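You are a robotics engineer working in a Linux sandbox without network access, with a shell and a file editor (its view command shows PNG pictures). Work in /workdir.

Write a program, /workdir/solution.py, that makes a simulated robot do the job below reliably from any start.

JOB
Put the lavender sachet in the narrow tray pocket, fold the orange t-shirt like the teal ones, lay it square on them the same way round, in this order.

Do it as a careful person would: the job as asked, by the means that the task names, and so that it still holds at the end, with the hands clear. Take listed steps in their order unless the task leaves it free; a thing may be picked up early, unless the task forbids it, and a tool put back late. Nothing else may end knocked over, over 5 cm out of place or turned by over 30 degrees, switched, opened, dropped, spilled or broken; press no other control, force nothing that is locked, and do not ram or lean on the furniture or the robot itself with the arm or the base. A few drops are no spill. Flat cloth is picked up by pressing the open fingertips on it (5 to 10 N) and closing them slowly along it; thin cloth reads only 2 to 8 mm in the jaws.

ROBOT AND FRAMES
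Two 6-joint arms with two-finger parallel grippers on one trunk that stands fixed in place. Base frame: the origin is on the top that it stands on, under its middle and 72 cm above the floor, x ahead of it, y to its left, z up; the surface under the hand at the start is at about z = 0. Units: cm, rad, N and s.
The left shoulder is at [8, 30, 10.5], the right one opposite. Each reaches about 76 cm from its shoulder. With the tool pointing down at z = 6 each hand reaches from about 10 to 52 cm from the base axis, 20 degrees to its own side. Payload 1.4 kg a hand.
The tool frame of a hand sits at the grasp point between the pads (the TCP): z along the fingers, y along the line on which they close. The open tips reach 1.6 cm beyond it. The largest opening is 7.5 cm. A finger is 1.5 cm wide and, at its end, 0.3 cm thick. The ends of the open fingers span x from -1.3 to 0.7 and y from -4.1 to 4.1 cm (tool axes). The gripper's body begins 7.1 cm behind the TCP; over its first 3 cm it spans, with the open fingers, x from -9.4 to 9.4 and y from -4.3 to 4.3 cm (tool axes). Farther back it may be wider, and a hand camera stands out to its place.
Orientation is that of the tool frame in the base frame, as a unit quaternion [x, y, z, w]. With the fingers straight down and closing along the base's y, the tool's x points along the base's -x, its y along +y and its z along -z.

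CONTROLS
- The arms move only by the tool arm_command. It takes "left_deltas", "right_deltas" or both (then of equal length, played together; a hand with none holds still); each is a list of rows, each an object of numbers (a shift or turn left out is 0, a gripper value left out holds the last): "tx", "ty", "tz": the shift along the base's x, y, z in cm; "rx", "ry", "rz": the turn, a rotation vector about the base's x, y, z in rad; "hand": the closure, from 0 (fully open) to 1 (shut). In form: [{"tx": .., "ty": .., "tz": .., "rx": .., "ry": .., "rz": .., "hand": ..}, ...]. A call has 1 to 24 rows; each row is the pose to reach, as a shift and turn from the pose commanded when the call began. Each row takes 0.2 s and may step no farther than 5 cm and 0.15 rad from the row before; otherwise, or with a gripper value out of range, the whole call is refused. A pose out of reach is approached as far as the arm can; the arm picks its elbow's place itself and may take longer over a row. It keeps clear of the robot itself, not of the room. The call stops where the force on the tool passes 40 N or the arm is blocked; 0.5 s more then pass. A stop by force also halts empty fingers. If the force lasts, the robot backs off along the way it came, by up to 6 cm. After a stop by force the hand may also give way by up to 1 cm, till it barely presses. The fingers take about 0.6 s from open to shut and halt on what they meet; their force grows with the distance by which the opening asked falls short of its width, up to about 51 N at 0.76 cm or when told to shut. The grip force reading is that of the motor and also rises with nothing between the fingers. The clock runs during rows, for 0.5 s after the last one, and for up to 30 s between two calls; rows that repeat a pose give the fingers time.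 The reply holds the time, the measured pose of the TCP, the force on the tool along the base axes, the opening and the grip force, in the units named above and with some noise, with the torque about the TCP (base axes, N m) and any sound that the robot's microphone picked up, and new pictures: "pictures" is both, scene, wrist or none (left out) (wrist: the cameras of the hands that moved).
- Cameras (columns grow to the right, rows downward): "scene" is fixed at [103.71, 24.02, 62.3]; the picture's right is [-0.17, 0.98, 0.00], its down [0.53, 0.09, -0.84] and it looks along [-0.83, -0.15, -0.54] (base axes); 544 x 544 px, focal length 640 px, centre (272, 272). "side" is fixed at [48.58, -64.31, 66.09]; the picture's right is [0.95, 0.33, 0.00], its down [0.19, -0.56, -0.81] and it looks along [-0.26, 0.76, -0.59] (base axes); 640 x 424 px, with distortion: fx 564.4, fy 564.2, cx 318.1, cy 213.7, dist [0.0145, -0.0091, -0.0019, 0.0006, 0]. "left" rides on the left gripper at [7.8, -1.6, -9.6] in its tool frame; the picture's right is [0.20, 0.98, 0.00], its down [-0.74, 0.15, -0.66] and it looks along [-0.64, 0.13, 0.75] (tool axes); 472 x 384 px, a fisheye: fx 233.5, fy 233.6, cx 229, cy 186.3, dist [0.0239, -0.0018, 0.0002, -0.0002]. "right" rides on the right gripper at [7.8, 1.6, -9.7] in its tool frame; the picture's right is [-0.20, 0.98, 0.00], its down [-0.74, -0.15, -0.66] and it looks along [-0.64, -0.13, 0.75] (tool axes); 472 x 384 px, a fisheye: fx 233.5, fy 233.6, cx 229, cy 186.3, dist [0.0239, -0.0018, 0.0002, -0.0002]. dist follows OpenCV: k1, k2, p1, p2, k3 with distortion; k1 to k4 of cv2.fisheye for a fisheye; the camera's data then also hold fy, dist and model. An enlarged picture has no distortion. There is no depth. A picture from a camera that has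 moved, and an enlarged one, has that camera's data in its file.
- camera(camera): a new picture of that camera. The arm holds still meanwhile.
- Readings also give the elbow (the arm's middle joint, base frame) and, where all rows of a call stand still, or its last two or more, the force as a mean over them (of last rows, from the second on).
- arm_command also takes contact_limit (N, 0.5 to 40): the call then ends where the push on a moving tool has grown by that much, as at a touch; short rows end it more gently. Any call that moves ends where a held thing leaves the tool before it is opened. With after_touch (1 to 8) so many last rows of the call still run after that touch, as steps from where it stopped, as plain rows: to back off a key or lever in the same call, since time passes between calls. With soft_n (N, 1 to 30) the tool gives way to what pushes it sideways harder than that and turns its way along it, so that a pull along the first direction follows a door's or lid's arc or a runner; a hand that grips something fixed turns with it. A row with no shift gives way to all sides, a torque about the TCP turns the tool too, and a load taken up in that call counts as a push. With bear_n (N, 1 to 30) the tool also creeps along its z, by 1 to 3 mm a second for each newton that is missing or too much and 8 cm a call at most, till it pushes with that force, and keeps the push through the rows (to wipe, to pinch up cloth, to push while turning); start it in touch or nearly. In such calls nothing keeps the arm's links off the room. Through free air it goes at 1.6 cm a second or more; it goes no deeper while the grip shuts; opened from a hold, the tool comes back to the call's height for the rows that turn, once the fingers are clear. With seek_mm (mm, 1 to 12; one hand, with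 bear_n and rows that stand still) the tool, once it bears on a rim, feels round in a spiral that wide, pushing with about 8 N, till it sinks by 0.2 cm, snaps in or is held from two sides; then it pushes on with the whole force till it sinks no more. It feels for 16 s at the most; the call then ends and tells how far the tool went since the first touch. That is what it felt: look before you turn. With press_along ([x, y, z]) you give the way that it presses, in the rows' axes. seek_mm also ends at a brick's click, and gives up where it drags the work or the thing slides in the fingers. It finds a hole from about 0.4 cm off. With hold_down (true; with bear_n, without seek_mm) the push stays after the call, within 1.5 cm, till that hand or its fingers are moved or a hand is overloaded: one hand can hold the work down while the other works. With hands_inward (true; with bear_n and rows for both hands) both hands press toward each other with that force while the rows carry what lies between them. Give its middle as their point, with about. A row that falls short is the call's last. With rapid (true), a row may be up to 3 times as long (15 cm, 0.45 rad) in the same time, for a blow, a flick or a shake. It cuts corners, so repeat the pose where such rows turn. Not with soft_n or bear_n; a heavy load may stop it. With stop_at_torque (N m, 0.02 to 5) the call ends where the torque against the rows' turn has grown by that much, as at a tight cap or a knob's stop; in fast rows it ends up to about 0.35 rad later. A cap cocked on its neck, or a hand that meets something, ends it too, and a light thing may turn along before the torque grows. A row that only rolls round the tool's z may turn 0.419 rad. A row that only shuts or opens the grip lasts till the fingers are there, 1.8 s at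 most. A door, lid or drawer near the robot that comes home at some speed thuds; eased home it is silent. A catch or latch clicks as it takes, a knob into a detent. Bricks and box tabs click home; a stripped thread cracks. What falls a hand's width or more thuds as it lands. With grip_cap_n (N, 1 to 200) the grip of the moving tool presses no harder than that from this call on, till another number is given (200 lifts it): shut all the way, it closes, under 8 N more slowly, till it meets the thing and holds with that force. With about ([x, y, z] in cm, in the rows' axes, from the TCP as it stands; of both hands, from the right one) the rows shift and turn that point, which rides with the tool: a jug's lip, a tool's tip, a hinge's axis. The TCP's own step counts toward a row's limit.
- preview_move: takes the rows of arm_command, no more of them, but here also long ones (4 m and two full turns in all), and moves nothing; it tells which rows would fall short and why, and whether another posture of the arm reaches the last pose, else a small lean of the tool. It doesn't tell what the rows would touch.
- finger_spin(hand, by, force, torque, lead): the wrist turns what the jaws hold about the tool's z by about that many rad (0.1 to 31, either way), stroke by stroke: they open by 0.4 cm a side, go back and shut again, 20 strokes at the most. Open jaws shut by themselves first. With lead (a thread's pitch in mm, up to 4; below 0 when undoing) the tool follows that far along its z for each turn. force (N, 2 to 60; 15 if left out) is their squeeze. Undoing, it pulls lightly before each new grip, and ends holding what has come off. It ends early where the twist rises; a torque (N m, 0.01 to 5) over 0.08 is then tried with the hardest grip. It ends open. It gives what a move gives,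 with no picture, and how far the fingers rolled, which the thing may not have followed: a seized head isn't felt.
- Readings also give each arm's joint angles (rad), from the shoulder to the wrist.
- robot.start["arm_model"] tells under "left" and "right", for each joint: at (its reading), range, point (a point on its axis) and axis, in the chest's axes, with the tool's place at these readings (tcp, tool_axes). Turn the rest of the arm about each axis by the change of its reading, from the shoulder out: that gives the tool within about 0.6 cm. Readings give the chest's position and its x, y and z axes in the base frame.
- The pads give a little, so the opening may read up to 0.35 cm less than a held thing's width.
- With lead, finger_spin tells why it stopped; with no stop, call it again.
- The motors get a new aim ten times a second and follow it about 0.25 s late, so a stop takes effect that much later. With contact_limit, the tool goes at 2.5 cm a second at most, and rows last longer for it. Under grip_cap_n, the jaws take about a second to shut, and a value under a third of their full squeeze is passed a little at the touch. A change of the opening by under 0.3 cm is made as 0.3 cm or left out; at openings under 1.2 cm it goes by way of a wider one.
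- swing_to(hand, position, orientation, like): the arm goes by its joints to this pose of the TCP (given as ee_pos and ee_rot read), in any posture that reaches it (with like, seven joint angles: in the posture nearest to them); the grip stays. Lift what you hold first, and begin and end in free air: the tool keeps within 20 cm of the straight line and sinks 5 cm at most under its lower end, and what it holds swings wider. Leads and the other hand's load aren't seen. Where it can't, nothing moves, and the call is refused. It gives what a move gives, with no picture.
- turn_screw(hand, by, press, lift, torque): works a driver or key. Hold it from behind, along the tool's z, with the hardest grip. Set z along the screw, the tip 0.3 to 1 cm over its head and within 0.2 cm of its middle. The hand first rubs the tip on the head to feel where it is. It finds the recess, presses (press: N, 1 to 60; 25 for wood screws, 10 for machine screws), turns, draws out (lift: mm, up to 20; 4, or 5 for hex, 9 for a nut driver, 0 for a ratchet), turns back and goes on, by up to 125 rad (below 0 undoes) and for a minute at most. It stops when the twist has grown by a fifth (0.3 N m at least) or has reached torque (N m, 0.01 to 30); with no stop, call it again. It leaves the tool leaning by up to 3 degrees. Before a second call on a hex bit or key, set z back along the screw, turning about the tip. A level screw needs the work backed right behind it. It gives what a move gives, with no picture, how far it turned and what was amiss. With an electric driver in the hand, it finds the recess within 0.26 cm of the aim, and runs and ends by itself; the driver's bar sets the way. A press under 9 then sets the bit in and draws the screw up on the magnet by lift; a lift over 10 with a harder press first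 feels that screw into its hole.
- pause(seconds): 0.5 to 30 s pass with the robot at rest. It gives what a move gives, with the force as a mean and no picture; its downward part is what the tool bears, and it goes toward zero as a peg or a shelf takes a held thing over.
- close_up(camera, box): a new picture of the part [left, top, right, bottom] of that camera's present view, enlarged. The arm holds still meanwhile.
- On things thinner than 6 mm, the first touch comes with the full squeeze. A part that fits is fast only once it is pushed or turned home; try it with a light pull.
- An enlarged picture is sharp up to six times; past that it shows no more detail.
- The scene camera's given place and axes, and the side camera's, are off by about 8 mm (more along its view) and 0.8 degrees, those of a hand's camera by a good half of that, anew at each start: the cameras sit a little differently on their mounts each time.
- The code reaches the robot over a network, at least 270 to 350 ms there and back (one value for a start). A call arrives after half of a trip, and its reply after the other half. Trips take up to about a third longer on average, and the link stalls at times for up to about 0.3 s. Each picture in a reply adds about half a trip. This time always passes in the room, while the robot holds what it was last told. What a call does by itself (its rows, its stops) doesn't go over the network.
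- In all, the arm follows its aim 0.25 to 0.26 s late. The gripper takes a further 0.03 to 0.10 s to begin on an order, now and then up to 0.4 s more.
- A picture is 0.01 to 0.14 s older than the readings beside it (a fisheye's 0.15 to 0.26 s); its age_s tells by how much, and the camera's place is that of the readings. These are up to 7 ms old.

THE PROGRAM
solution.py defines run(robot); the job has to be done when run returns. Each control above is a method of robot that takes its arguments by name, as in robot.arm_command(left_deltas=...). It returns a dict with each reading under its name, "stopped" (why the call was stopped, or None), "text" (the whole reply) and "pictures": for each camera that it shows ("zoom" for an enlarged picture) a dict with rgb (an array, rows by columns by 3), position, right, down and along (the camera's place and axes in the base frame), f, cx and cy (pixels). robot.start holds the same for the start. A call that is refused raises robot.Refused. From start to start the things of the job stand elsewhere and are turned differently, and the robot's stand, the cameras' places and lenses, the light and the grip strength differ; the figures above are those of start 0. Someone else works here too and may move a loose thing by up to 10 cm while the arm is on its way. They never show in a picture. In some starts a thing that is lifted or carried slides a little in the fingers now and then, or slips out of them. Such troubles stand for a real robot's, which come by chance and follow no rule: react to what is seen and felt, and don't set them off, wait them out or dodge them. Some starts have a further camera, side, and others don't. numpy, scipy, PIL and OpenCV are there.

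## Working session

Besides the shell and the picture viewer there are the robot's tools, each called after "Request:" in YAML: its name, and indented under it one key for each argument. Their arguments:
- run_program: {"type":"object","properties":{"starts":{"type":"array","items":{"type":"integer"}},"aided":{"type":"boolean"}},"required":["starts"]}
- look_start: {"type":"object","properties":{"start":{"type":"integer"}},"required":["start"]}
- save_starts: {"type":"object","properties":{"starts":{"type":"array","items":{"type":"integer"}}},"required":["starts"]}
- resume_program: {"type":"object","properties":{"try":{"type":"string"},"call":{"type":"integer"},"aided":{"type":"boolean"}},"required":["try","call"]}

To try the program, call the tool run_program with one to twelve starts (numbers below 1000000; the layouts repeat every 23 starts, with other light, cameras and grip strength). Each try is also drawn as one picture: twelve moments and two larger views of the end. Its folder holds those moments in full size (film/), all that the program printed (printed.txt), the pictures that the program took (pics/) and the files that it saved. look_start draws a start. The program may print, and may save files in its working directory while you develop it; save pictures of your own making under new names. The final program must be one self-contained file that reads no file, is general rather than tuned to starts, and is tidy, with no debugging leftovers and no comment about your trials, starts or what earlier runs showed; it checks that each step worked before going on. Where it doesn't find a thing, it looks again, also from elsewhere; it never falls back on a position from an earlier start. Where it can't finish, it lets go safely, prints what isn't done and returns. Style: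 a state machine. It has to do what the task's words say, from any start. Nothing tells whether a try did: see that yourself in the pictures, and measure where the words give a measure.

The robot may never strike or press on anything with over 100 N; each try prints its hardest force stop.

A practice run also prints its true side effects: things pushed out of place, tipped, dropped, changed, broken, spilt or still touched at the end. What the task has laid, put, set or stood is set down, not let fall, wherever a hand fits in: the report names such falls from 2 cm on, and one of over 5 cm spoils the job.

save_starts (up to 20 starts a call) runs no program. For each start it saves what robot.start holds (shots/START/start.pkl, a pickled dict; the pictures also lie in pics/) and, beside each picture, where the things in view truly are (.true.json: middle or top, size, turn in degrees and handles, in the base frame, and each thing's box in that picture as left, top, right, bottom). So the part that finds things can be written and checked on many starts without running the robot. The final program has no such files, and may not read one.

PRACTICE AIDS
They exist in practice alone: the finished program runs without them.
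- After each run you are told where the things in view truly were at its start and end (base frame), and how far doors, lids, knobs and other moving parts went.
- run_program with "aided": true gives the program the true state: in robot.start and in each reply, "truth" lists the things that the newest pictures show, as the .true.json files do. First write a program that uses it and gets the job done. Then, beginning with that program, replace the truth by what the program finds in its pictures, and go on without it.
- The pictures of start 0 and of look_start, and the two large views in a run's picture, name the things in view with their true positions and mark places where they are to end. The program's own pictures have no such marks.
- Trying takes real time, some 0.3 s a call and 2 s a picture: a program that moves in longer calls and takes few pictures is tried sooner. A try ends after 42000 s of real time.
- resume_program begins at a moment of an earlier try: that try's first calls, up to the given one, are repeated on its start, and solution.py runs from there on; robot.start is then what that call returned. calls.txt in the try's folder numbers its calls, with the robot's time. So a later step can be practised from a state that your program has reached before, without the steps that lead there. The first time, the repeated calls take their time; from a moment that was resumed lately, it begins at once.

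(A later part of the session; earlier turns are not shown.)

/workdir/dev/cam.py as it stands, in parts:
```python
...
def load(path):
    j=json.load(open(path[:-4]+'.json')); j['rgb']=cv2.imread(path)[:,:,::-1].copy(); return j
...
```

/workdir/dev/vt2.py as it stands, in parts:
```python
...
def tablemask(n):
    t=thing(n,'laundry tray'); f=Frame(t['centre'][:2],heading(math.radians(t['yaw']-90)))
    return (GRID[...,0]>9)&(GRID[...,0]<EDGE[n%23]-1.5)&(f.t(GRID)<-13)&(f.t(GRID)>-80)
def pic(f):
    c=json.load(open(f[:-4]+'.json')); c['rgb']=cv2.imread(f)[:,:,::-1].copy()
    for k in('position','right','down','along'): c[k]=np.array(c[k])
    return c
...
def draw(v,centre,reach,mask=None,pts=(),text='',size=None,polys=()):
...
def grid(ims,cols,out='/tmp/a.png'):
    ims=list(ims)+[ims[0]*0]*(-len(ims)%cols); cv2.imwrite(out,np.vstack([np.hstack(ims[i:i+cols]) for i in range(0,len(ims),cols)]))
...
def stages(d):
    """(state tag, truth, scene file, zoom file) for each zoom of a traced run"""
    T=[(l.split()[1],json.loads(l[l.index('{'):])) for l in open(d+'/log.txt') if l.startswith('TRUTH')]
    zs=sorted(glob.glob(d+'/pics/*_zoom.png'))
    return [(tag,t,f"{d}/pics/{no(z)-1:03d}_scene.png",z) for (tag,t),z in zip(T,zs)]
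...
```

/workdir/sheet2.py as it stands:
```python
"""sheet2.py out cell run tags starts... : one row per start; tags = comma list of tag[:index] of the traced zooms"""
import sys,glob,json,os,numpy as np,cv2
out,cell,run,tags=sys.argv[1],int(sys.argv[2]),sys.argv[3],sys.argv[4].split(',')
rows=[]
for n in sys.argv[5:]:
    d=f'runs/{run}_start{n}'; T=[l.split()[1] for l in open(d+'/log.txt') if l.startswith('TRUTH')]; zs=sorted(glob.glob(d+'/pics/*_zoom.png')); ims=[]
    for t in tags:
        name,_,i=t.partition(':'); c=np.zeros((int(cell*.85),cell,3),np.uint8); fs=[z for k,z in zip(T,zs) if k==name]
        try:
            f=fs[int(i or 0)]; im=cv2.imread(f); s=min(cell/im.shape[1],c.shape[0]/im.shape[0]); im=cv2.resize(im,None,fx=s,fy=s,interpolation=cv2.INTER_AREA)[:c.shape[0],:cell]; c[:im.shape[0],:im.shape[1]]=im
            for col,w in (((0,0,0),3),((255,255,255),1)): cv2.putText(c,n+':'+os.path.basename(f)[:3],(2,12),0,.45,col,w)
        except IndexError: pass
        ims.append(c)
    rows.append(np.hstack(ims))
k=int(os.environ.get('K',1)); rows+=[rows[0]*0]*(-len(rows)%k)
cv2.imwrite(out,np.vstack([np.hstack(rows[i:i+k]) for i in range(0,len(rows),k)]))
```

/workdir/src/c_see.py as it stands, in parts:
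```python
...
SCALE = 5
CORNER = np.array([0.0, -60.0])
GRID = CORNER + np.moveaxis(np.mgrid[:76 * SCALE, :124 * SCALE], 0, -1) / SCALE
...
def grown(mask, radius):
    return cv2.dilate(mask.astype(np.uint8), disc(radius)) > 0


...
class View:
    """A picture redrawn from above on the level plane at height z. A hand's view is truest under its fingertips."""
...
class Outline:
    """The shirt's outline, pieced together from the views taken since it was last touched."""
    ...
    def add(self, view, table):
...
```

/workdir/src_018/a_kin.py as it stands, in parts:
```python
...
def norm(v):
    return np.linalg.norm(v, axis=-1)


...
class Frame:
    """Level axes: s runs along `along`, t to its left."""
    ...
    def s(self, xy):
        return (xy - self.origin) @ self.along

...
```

```bash
cd /workdir && sed -n '/MEASURE/,/STATE stack/p' runs/018_start15/log.txt | grep -v TRUTH | grep -v "^\[" | cut -c1-120 | tail -42 | tr '\n' '|'; echo; for n in 7 9 22 17 1 6 2 10 13; do echo -n "$n: "; grep half_width runs/018_start$n/log.txt | awk '{printf "%s%s%s ", substr($2,1,1), (NF>5?"S":"H"), $NF}'; echo; done; K=1 python sheet2.py /tmp/a.png 260 018 check_flat:-1,fold_sides:0,fold_sides:1,fold_sides:2,fold_sides:3,check_fold:0 15 6 10 7
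```

```text
  MEASURE hem [10.6, 2.2] dir 2.6 flat True area 1335 neck s,t [42.6, -2.7]|STATE fold_sides frame [10.6, 2.2, 2.6]|  half_width left (4, 7) 15.4|  GRIP left [17.0, 16.9] moved [0.0, -1.0]  yaw 3 z [-0.0, 0.0, -1.0]|STATE fold_sides frame [10.6, 2.2, 2.6]|  half_width left (4, 7) 9.3|  half_width left (27, 30, 33) 13.1|  GRIP left [40.1, 14.8] moved [0.1, -1.8]  yaw 3 z [-0.0, 0.0, -1.0]|STATE fold_sides frame [10.6, 2.2, 2.6]|  half_width left (4, 7) 9.3|  half_width left (27, 30, 33) 9.1|  half_width right (4, 7) 15.1|  GRIP right [18.3, -12.2] moved [-0.0, 0.4]  yaw 3 z [-0.0, 0.0, -1.0]|STATE fold_sides frame [10.6, 2.2, 2.6]|  half_width left (4, 7) 8.5|  half_width left (27, 30, 33) 8.6|  half_width right (4, 7) 9.8|  half_width right (27, 30, 33) 19.7|  GRIP right [41.5, -15.1] moved [-0.0, 0.9]  yaw 3 z [-0.0, 0.0, -1.0]|STATE fold_sides frame [10.6, 2.2, 2.6]|  half_width left (4, 7) 8.3|  half_width left (27, 30, 33) 8.9|  half_width right (4, 7) 8.6|  half_width right (27, 30, 33) 8.7|STATE fold_in_half frame [10.6, 2.2, 2.6]|  HEM [1.7, -0.0]|  collar [[42.7, 2.1], [40.9, -7.4]]|  GRIP left [50.7, 9.0] moved [0.0, 0.0] corner2 scene_err [6.7, -4.8] wrist_err [6.7, -4.8] yaw -68 z [0.18, -0.45, -0.|  GRIP right [50.4, -6.0] moved [0.0, 0.0] corner3 scene_err [7.3, -4.6] wrist_err [7.3, -4.6] yaw 66 z [0.19, 0.44, -0.|  GRIP right [53.6, -3.7] moved [3.2, 2.3] corner3 scene_err [6.1, -4.6] wrist_err [9.3, -2.3] yaw 66 z [0.19, 0.44, -0.|  GRIP right [54.4, -3.4] moved [0.8, 0.3] corner3 scene_err [8.2, -1.7] wrist_err [9.0, -1.4] yaw 66 z [0.19, 0.44, -0.|STATE check_fold frame [15.8, 2.2, -1.1]|  extents [-2.8, 18.0, -9.4, 14.8]|STATE stack frame [15.8, 2.2, -0.8]|
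7: lH16.5 lH9.3 lS17.9 lH9.3 lS8.8 rH15.5 lH8.5 lS8.7 rH9.1 rS17.7 lH8.5 lS8.7 rH9.1 rS10.9 
9: lH16.0 lH8.5 lS18.1 lH8.5 lS9.5 rH15.3 lH8.3 lS9.1 rH9.0 rS17.5 lH8.3 lS9.3 rH9.1 rS9.6 
22: lH15.8 lH8.9 lS18.8 lH8.9 lS9.8 rH15.4 lH8.7 lS9.6 rH9.1 rS19.2 lH8.7 lS9.6 rH9.5 rS10.3 
17: lH16.0 lH7.8 lS17.4 lH8.0 lS9.9 rH16.3 lH8.2 lS9.9 rH9.4 rS17.0 lH8.2 lS9.9 rH9.7 rS10.2 
1: lH16.0 lH7.0 lS16.3 lH7.1 lS9.0 rH16.3 lH7.2 lS8.7 rH9.6 rS17.2 lH7.2 lS8.8 rH9.7 rS9.6 
6: lH15.7 lH7.6 lS15.6 lH7.7 lS8.4 rH15.4 lH7.4 lS8.4 rH9.2 rS17.9 lH7.3 lS8.3 rH9.2 rS9.4 
2: lH15.7 lH7.3 lS17.9 lH7.7 lS8.7 rH15.8 lH7.5 lS8.7 rH9.3 rS19.6 lH7.5 lS8.8 rH9.5 rS10.9 
10: lH15.8 lH9.0 lS18.0 lH9.0 lS8.9 rH15.0 lH8.1 lS8.6 rH9.8 rS18.1 lH8.1 lS8.6 rH10.0 rS10.0 
13: lH15.8 lH7.4 lS16.7 lH7.4 lS9.5 rH15.4 lH8.1 lS9.3 rH8.8 rS17.5 lH8.1 lS9.3 rH8.8 rS9.4 
```

View /tmp/a.png

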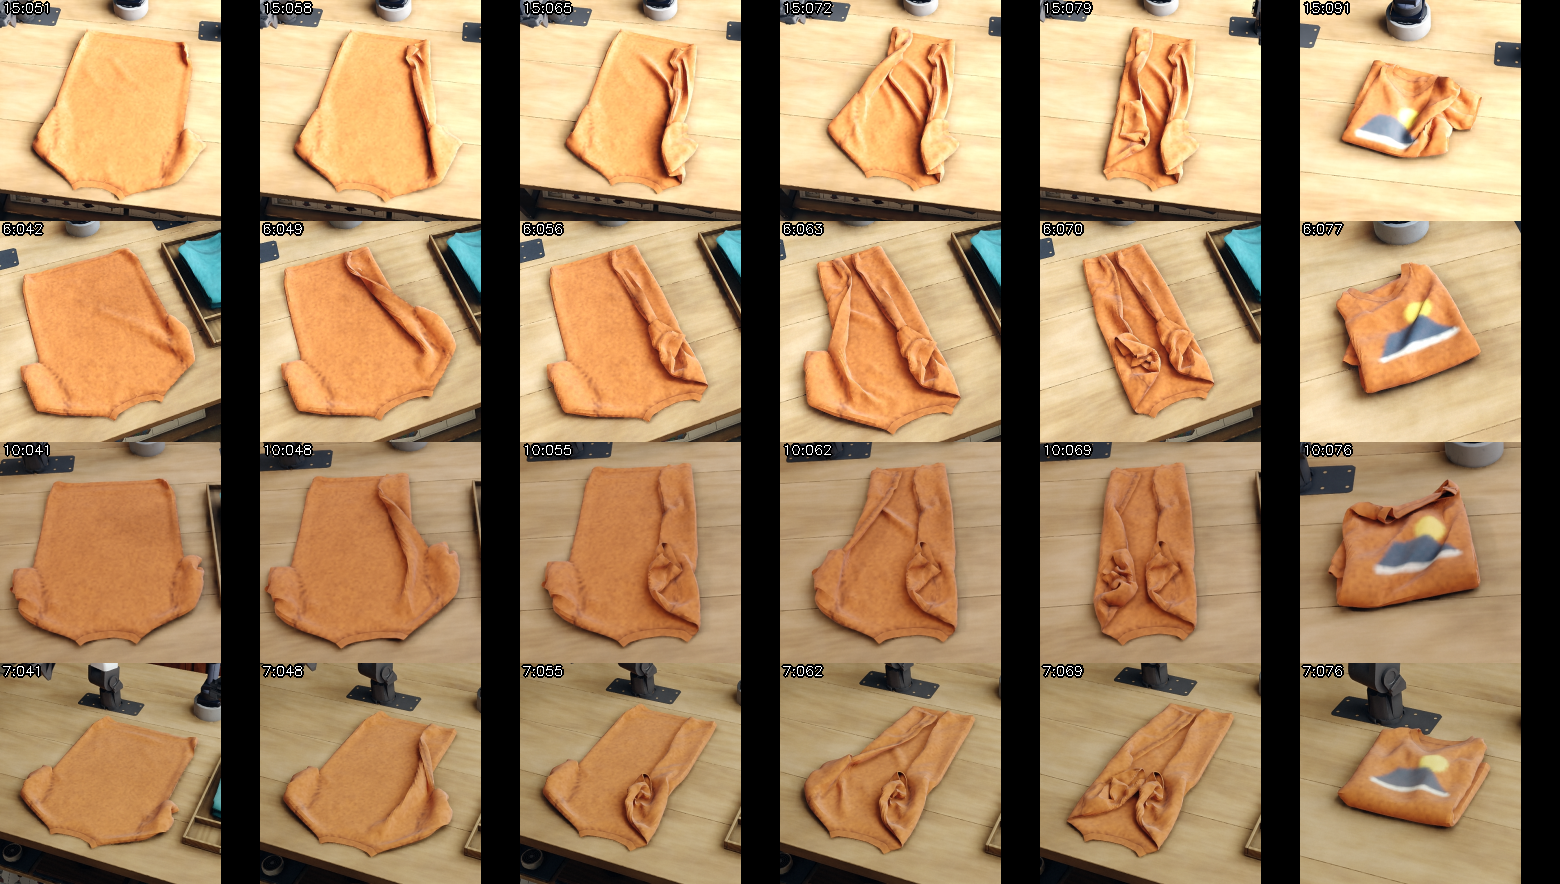

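Request:
save_starts:
  starts: [101,102,103,104,105,106,107,108,109,110,111,112,113,114,115,116,117,118,119,120]

```text
shots/101: start.pkl, pics/000_scene.true.json, pics/000_right.true.json, pics/000_left.true.json, pics/000_side.true.json
shots/102: start.pkl, pics/000_scene.true.json, pics/000_right.true.json, pics/000_left.true.json, pics/000_side.true.json
shots/103: start.pkl, pics/000_scene.true.json, pics/000_right.true.json, pics/000_left.true.json, pics/000_side.true.json
shots/104: start.pkl, pics/000_scene.true.json, pics/000_right.true.json, pics/000_left.true.json, pics/000_side.true.json
shots/105: start.pkl, pics/000_scene.true.json, pics/000_right.true.json, pics/000_left.true.json, pics/000_side.true.json
shots/106: start.pkl, pics/000_scene.true.json, pics/000_right.true.json, pics/000_left.true.json, pics/000_side.true.json
shots/107: start.pkl, pics/000_scene.true.json, pics/000_right.true.json, pics/000_left.true.json, pics/000_side.true.json
shots/108: start.pkl, pics/000_scene.true.json, pics/000_right.true.json, pics/000_left.true.json, pics/000_side.true.json
shots/109: start.pkl, pics/000_scene.true.json, pics/000_right.true.json, pics/000_left.true.json, pics/000_side.true.json
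shots/110: start.pkl, pics/000_scene.true.json, pics/000_right.true.json, pics/000_left.true.json, pics/000_side.true.json
shots/111: start.pkl, pics/000_scene.true.json, pics/000_right.true.json, pics/000_left.true.json, pics/000_side.true.json
shots/112: start.pkl, pics/000_scene.true.json, pics/000_right.true.json, pics/000_left.true.json, pics/000_side.true.json
shots/113: start.pkl, pics/000_scene.true.json, pics/000_right.true.json, pics/000_left.true.json, pics/000_side.true.json
shots/114: start.pkl, pics/000_scene.true.json, pics/000_right.true.json, pics/000_left.true.json, pics/000_side.true.json
shots/115: start.pkl, pics/000_scene.true.json, pics/000_right.true.json, pics/000_left.true.json, pics/000_side.true.json
shots/116: start.pkl, pics/000_scene.true.json, pics/000_right.true.json, pics/000_left.true.json, pics/000_side.true.json
shots/117: start.pkl, pics/000_scene.true.json, pics/000_right.true.json, pics/000_left.true.json, pics/000_side.true.json
shots/118: start.pkl, pics/000_scene.true.json, pics/000_right.true.json, pics/000_left.true.json, pics/000_side.true.json
shots/119: start.pkl, pics/000_scene.true.json, pics/000_right.true.json, pics/000_left.true.json, pics/000_side.true.json
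shots/120: start.pkl, pics/000_scene.true.json, pics/000_right.true.json, pics/000_left.true.json, pics/000_side.true.json
```

```bash
cd /workdir; ls shots | sort -n | tr '\n' ' '; ls runs/018_start15/pics | sed -n 1,400p | grep -c .; cat > /tmp/o.py <<'E'
exec(open('/workdir/dev/vt2.py').read())
d='runs/018_start15'; ims=[]
for tag,t,sc,z in stages(d)[1:9]:
    v=View(pic(sc),0.5); o=Outline(); o.add(v,tablemask(15)); ims.append(draw(v,[33,0],27,o.cloth,[],tag,300))
grid(ims,4)
c=pic(stages(d)[5][2]); v=View(c,.5)
for p in ([41,18],[41,20],[41,23],[41,26],[30,0],[30,-20],[50,0],[20,25]): 
    i=((np.array(p)-CORNER)*SCALE).astype(int); print(p,(v.rgb[i[0],i[1]]*255).round())
E
python /tmp/o.py
```

```text
0 1 2 3 4 5 6 7 8 9 10 11 12 13 14 15 16 17 18 19 20 21 22 23 24 46 101 102 103 104 105 106 107 108 109 110 111 112 113 114 115 116 117 118 119 120 106
[41, 18] [255. 255. 214.]
[41, 20] [255. 255. 218.]
[41, 23] [255. 255. 213.]
[41, 26] [255. 255. 221.]
[30, 0] [157.  44.  14.]
[30, -20] [255. 255. 207.]
[50, 0] [252. 206. 134.]
[20, 25] [255. 255. 233.]
```

View /tmp/a.png

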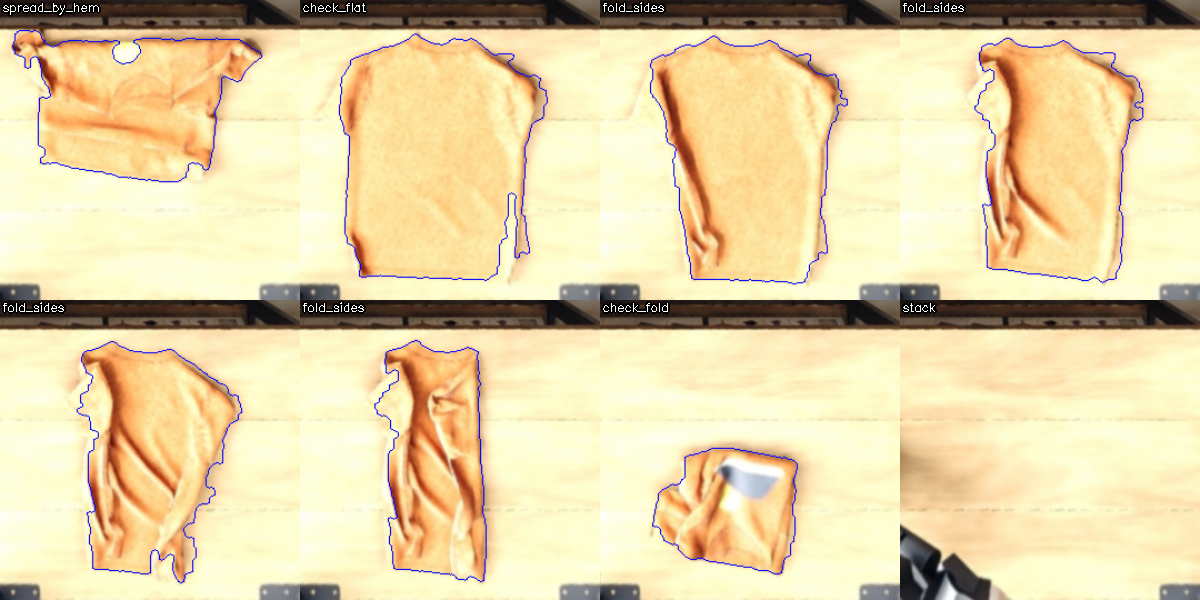

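```bash
cd /workdir && cat > /tmp/o.py <<'E'
exec(open('/workdir/dev/vt2.py').read())
ims=[]
for n,k in ((15,2),(15,3),(15,6),(15,7),(2,2),(1,2),(13,2),(22,2)):
    d=f'runs/018_start{n}'; S=stages(d); S=[s for s in S if s[0] in('check_flat','fold_sides','check_fold')]; tag,t,sc,z=S[k-2 if n==15 else 0]
    for f in (sc,z):
        c=pic(f); v=View(c,0.5); o=Outline(); o.add(v,tablemask(n)); ims.append(draw(v,t['centre'] if 'centre' in t else np.mean(t['corners'],0),26,o.cloth,[],f'{n} {tag}',200))
        w=v.seen&tablemask(n)&~grown(o.cloth,10); print(n,os.path.basename(f),c['rgb'].shape,round(c['f']),(np.median(v.rgb[w],0)*255).round(),(np.median(v.rgb[o.cloth],0)*255).round())
grid(ims,8)
print(json.load(open(z[:-4]+'.json')))
for n in list(range(23))+list(range(101,121)):
    c=pic(f'shots/{n}/pics/000_scene.png'); v=View(c,0); m=v.seen&tablemask(n)&v.warm
    print(n,round(float(np.mean(v.rgb[m,0]>.99)),2),round(float(np.mean(v.rgb[m,1]>.99)),2),end=' | ')
E
python /tmp/o.py
```

```text
15 050_scene.png (544, 544, 3) 491 [255. 254. 205.] [254. 224. 154.]
15 051_zoom.png (544, 544, 3) 1072 [255. 231. 181.] [255. 199. 120.]
15 057_scene.png (544, 544, 3) 491 [255. 254. 206.] [254. 222. 151.]
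15 058_zoom.png (544, 544, 3) 1086 [255. 232. 181.] [255. 198. 119.]
15 078_scene.png (544, 544, 3) 491 [255. 254. 206.] [251. 194. 124.]
15 079_zoom.png (544, 544, 3) 1077 [255. 233. 183.] [252. 175. 104.]
15 090_scene.png (544, 544, 3) 491 [255. 254. 205.] [251. 205. 141.]
15 091_zoom.png (544, 544, 3) 1356 [255. 236. 186.] [253. 183. 116.]
2 048_scene.png (544, 544, 3) 747 [228. 207. 173.] [232. 178. 137.]
2 049_zoom.png (544, 544, 3) 1232 [209. 186. 152.] [217. 158. 113.]
1 041_scene.png (544, 544, 3) 623 [247. 227. 201.] [245. 190. 149.]
1 042_zoom.png (544, 544, 3) 1046 [193. 170. 142.] [219. 158. 111.]
13 047_scene.png (544, 544, 3) 702 [215. 182. 135.] [231. 156.  87.]
13 048_zoom.png (544, 544, 3) 1174 [203. 169. 123.] [218. 143.  77.]
22 041_scene.png (544, 544, 3) 585 [221. 197. 160.] [227. 166. 113.]
22 042_zoom.png (544, 544, 3) 959 [197. 170. 131.] [207. 141.  84.]
{'position': [98.64, 5.36, 65.97], 'right': [-0.0635, 0.998, 0.0], 'down': [0.5969, 0.038, -0.8014], 'along': [-0.7998, -0.0509, -0.5982], 'f': 958.8, 'cx': 445.7, 'cy': 111.4, 'age_s': 0.078}
0 0.06 0.0 | 1 0.09 0.0 | 2 0.0 0.0 | 3 0.01 0.0 | 4 0.0 0.0 | 5 0.0 0.0 | 6 0.34 0.07 | 7 0.0 0.0 | 8 0.0 0.0 | 9 0.0 0.0 | 10 0.0 0.0 | 11 0.01 0.0 | 12 0.0 0.0 | 13 0.0 0.0 | 14 0.02 0.0 | 15 0.82 0.4 | 16 0.0 0.0 | 17 0.0 0.0 | 18 0.0 0.0 | 19 0.0 0.0 | 20 0.0 0.0 | 21 0.0 0.0 | 22 0.0 0.0 | 101 0.0 0.0 | 102 0.44 0.09 | 103 0.0 0.0 | 104 0.0 0.0 | 105 0.0 0.0 | 106 0.01 0.0 | 107 0.0 0.0 | 108 0.0 0.0 | 109 0.0 0.0 | 110 0.0 0.0 | 111 0.45 0.03 | 112 0.0 0.0 | 113 0.0 0.0 | 114 0.03 0.0 | 115 0.11 0.0 | 116 0.14 0.0 | 117 0.01 0.0 | 118 0.03 0.0 | 119 0.0 0.0 | 120 0.0 0.0 | 
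```

View /tmp/a.png

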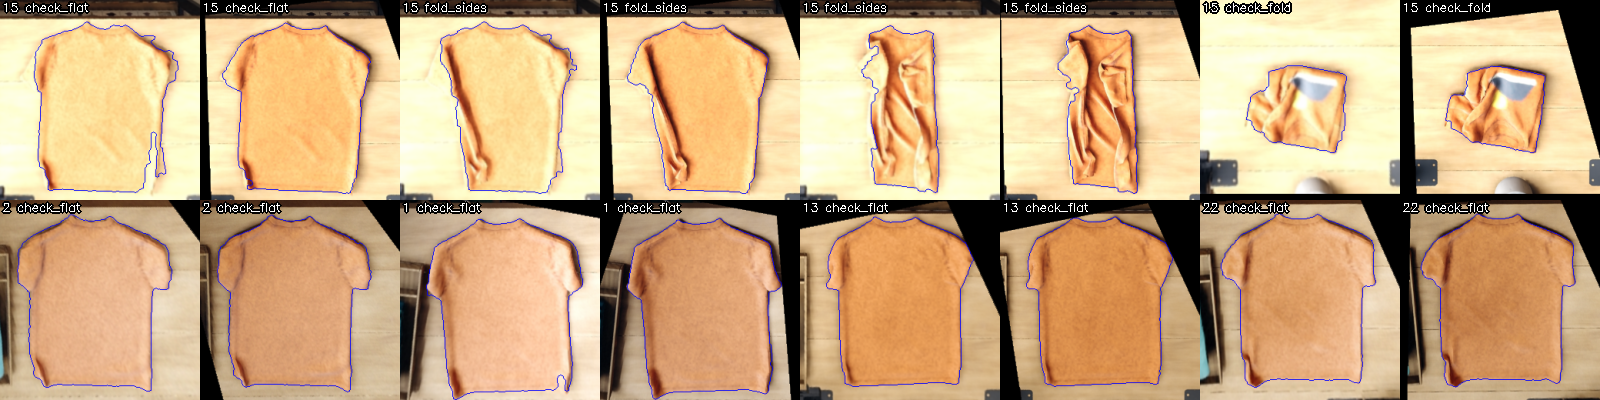

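```bash
cd /workdir && cat > /tmp/w.py <<'E'
exec(open('/workdir/dev/vt2.py').read())
R=lambda v:np.round(np.array(v,float),1).tolist(); ims=[]
for n in (7,9,22,17,1,6,2,10,13):
    d=f'runs/018_start{n}'; S=stages(d)
    for tag,a,z in (('strip',[s for s in S if s[0]=='fold_sides'][-1],.8),('pack',[s for s in S if s[0]=='check_fold'][0],1.3)):
        t=a[1]; v=View(pic(a[3]),z); o=Outline(); o.add(v,tablemask(n)); q=np.array(t['corners'])[:,:2]; k=np.argsort(q[:,0]); nr,fr=q[k[:2]].mean(0),q[k[2:]].mean(0); F=Frame(nr,fr-nr)
        P=GRID[o.cloth]; s,tt=F.s(P),F.t(P)
        w=[np.ptp(tt[abs(s-x)<.3]) if (abs(s-x)<.3).any() else 0 for x in (range(2,40,4) if tag=='strip' else range(2,21,2))]
        print(n,tag,R(w),'true ends',R([norm(q[k[0]]-q[k[1]]),norm(q[k[2]]-q[k[3]])]),'len',R(np.ptp(s)),R(norm(fr-nr)))
        ims.append(draw(v,(nr+fr)/2,24 if tag=='strip' else 15,None,[(p,(255,0,0)) for p in t['corners']]+[(p,(0,255,0)) for p in t['own_corners']],f'{n}',200))
grid(ims[::2]+ims[1::2],9)
E
python /tmp/w.py
```

```text
7 strip [16.0, 17.0, 17.8, 19.0, 19.4, 19.4, 19.4, 19.0, 19.8, 19.8] true ends [15.4, 18.9] len 44.9 40.8
7 pack [19.5, 19.5, 20.5, 21.5, 21.5, 21.7, 21.5, 21.3, 21.1, 21.1] true ends [17.8, 19.4] len 24.3 21.0
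9 strip [17.8, 17.8, 18.6, 19.2, 19.4, 19.2, 18.8, 18.6, 18.4, 17.6] true ends [16.8, 16.2] len 46.4 40.8
9 pack [19.0, 19.6, 19.8, 19.8, 20.0, 20.4, 20.6, 20.4, 17.4, 0.0] true ends [15.4, 18.7] len 26.0 19.9
22 strip [16.6, 17.4, 18.2, 19.0, 19.0, 19.2, 19.0, 19.2, 19.0, 18.4] true ends [17.0, 16.8] len 44.0 40.6
22 pack [17.4, 18.8, 18.6, 18.8, 19.2, 19.6, 19.8, 20.0, 20.2, 20.4] true ends [17.5, 19.7] len 22.6 19.3
17 strip [16.2, 17.0, 17.4, 18.8, 19.4, 19.6, 19.6, 19.4, 19.4, 18.6] true ends [16.3, 17.9] len 44.0 40.4
17 pack [18.3, 18.5, 18.5, 19.1, 19.4, 19.5, 19.7, 19.9, 20.5, 20.9] true ends [17.1, 20.3] len 23.2 19.8
1 strip [15.7, 16.3, 17.1, 17.5, 17.7, 17.7, 17.3, 17.9, 17.1, 16.7] true ends [15.5, 15.7] len 45.2 41.2
1 pack [16.9, 17.3, 17.7, 18.3, 18.3, 18.3, 18.7, 18.7, 18.9, 0.0] true ends [16.5, 18.4] len 25.0 18.8
6 strip [16.1, 16.7, 17.1, 17.9, 18.3, 18.1, 17.7, 18.1, 17.9, 17.3] true ends [14.8, 16.0] len 44.6 41.9
6 pack [17.5, 16.9, 17.5, 17.5, 18.9, 19.5, 17.7, 18.7, 18.7, 8.4] true ends [15.7, 18.1] len 23.5 19.8
2 strip [14.8, 16.4, 17.2, 19.2, 19.6, 19.0, 19.2, 18.8, 18.6, 17.8] true ends [14.2, 15.9] len 46.2 41.5
2 pack [18.2, 19.2, 19.6, 20.4, 20.8, 21.2, 21.4, 21.4, 21.4, 20.8] true ends [15.9, 19.7] len 26.1 19.5
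10 strip [18.2, 18.4, 19.2, 18.8, 19.0, 19.2, 18.4, 18.8, 18.8, 17.2] true ends [17.1, 15.5] len 45.8 41.4
10 pack [19.0, 19.2, 19.7, 20.7, 21.3, 20.4, 20.3, 20.3, 11.4, 0.0] true ends [16.9, 19.1] len 24.7 18.3
13 strip [15.7, 16.7, 17.2, 18.2, 18.9, 18.9, 18.6, 18.5, 18.7, 18.0] true ends [15.3, 16.7] len 43.4 41.3
13 pack [17.3, 17.9, 18.1, 18.5, 18.7, 19.1, 19.3, 19.5, 19.7, 19.7] true ends [16.7, 19.8] len 23.1 21.3
```

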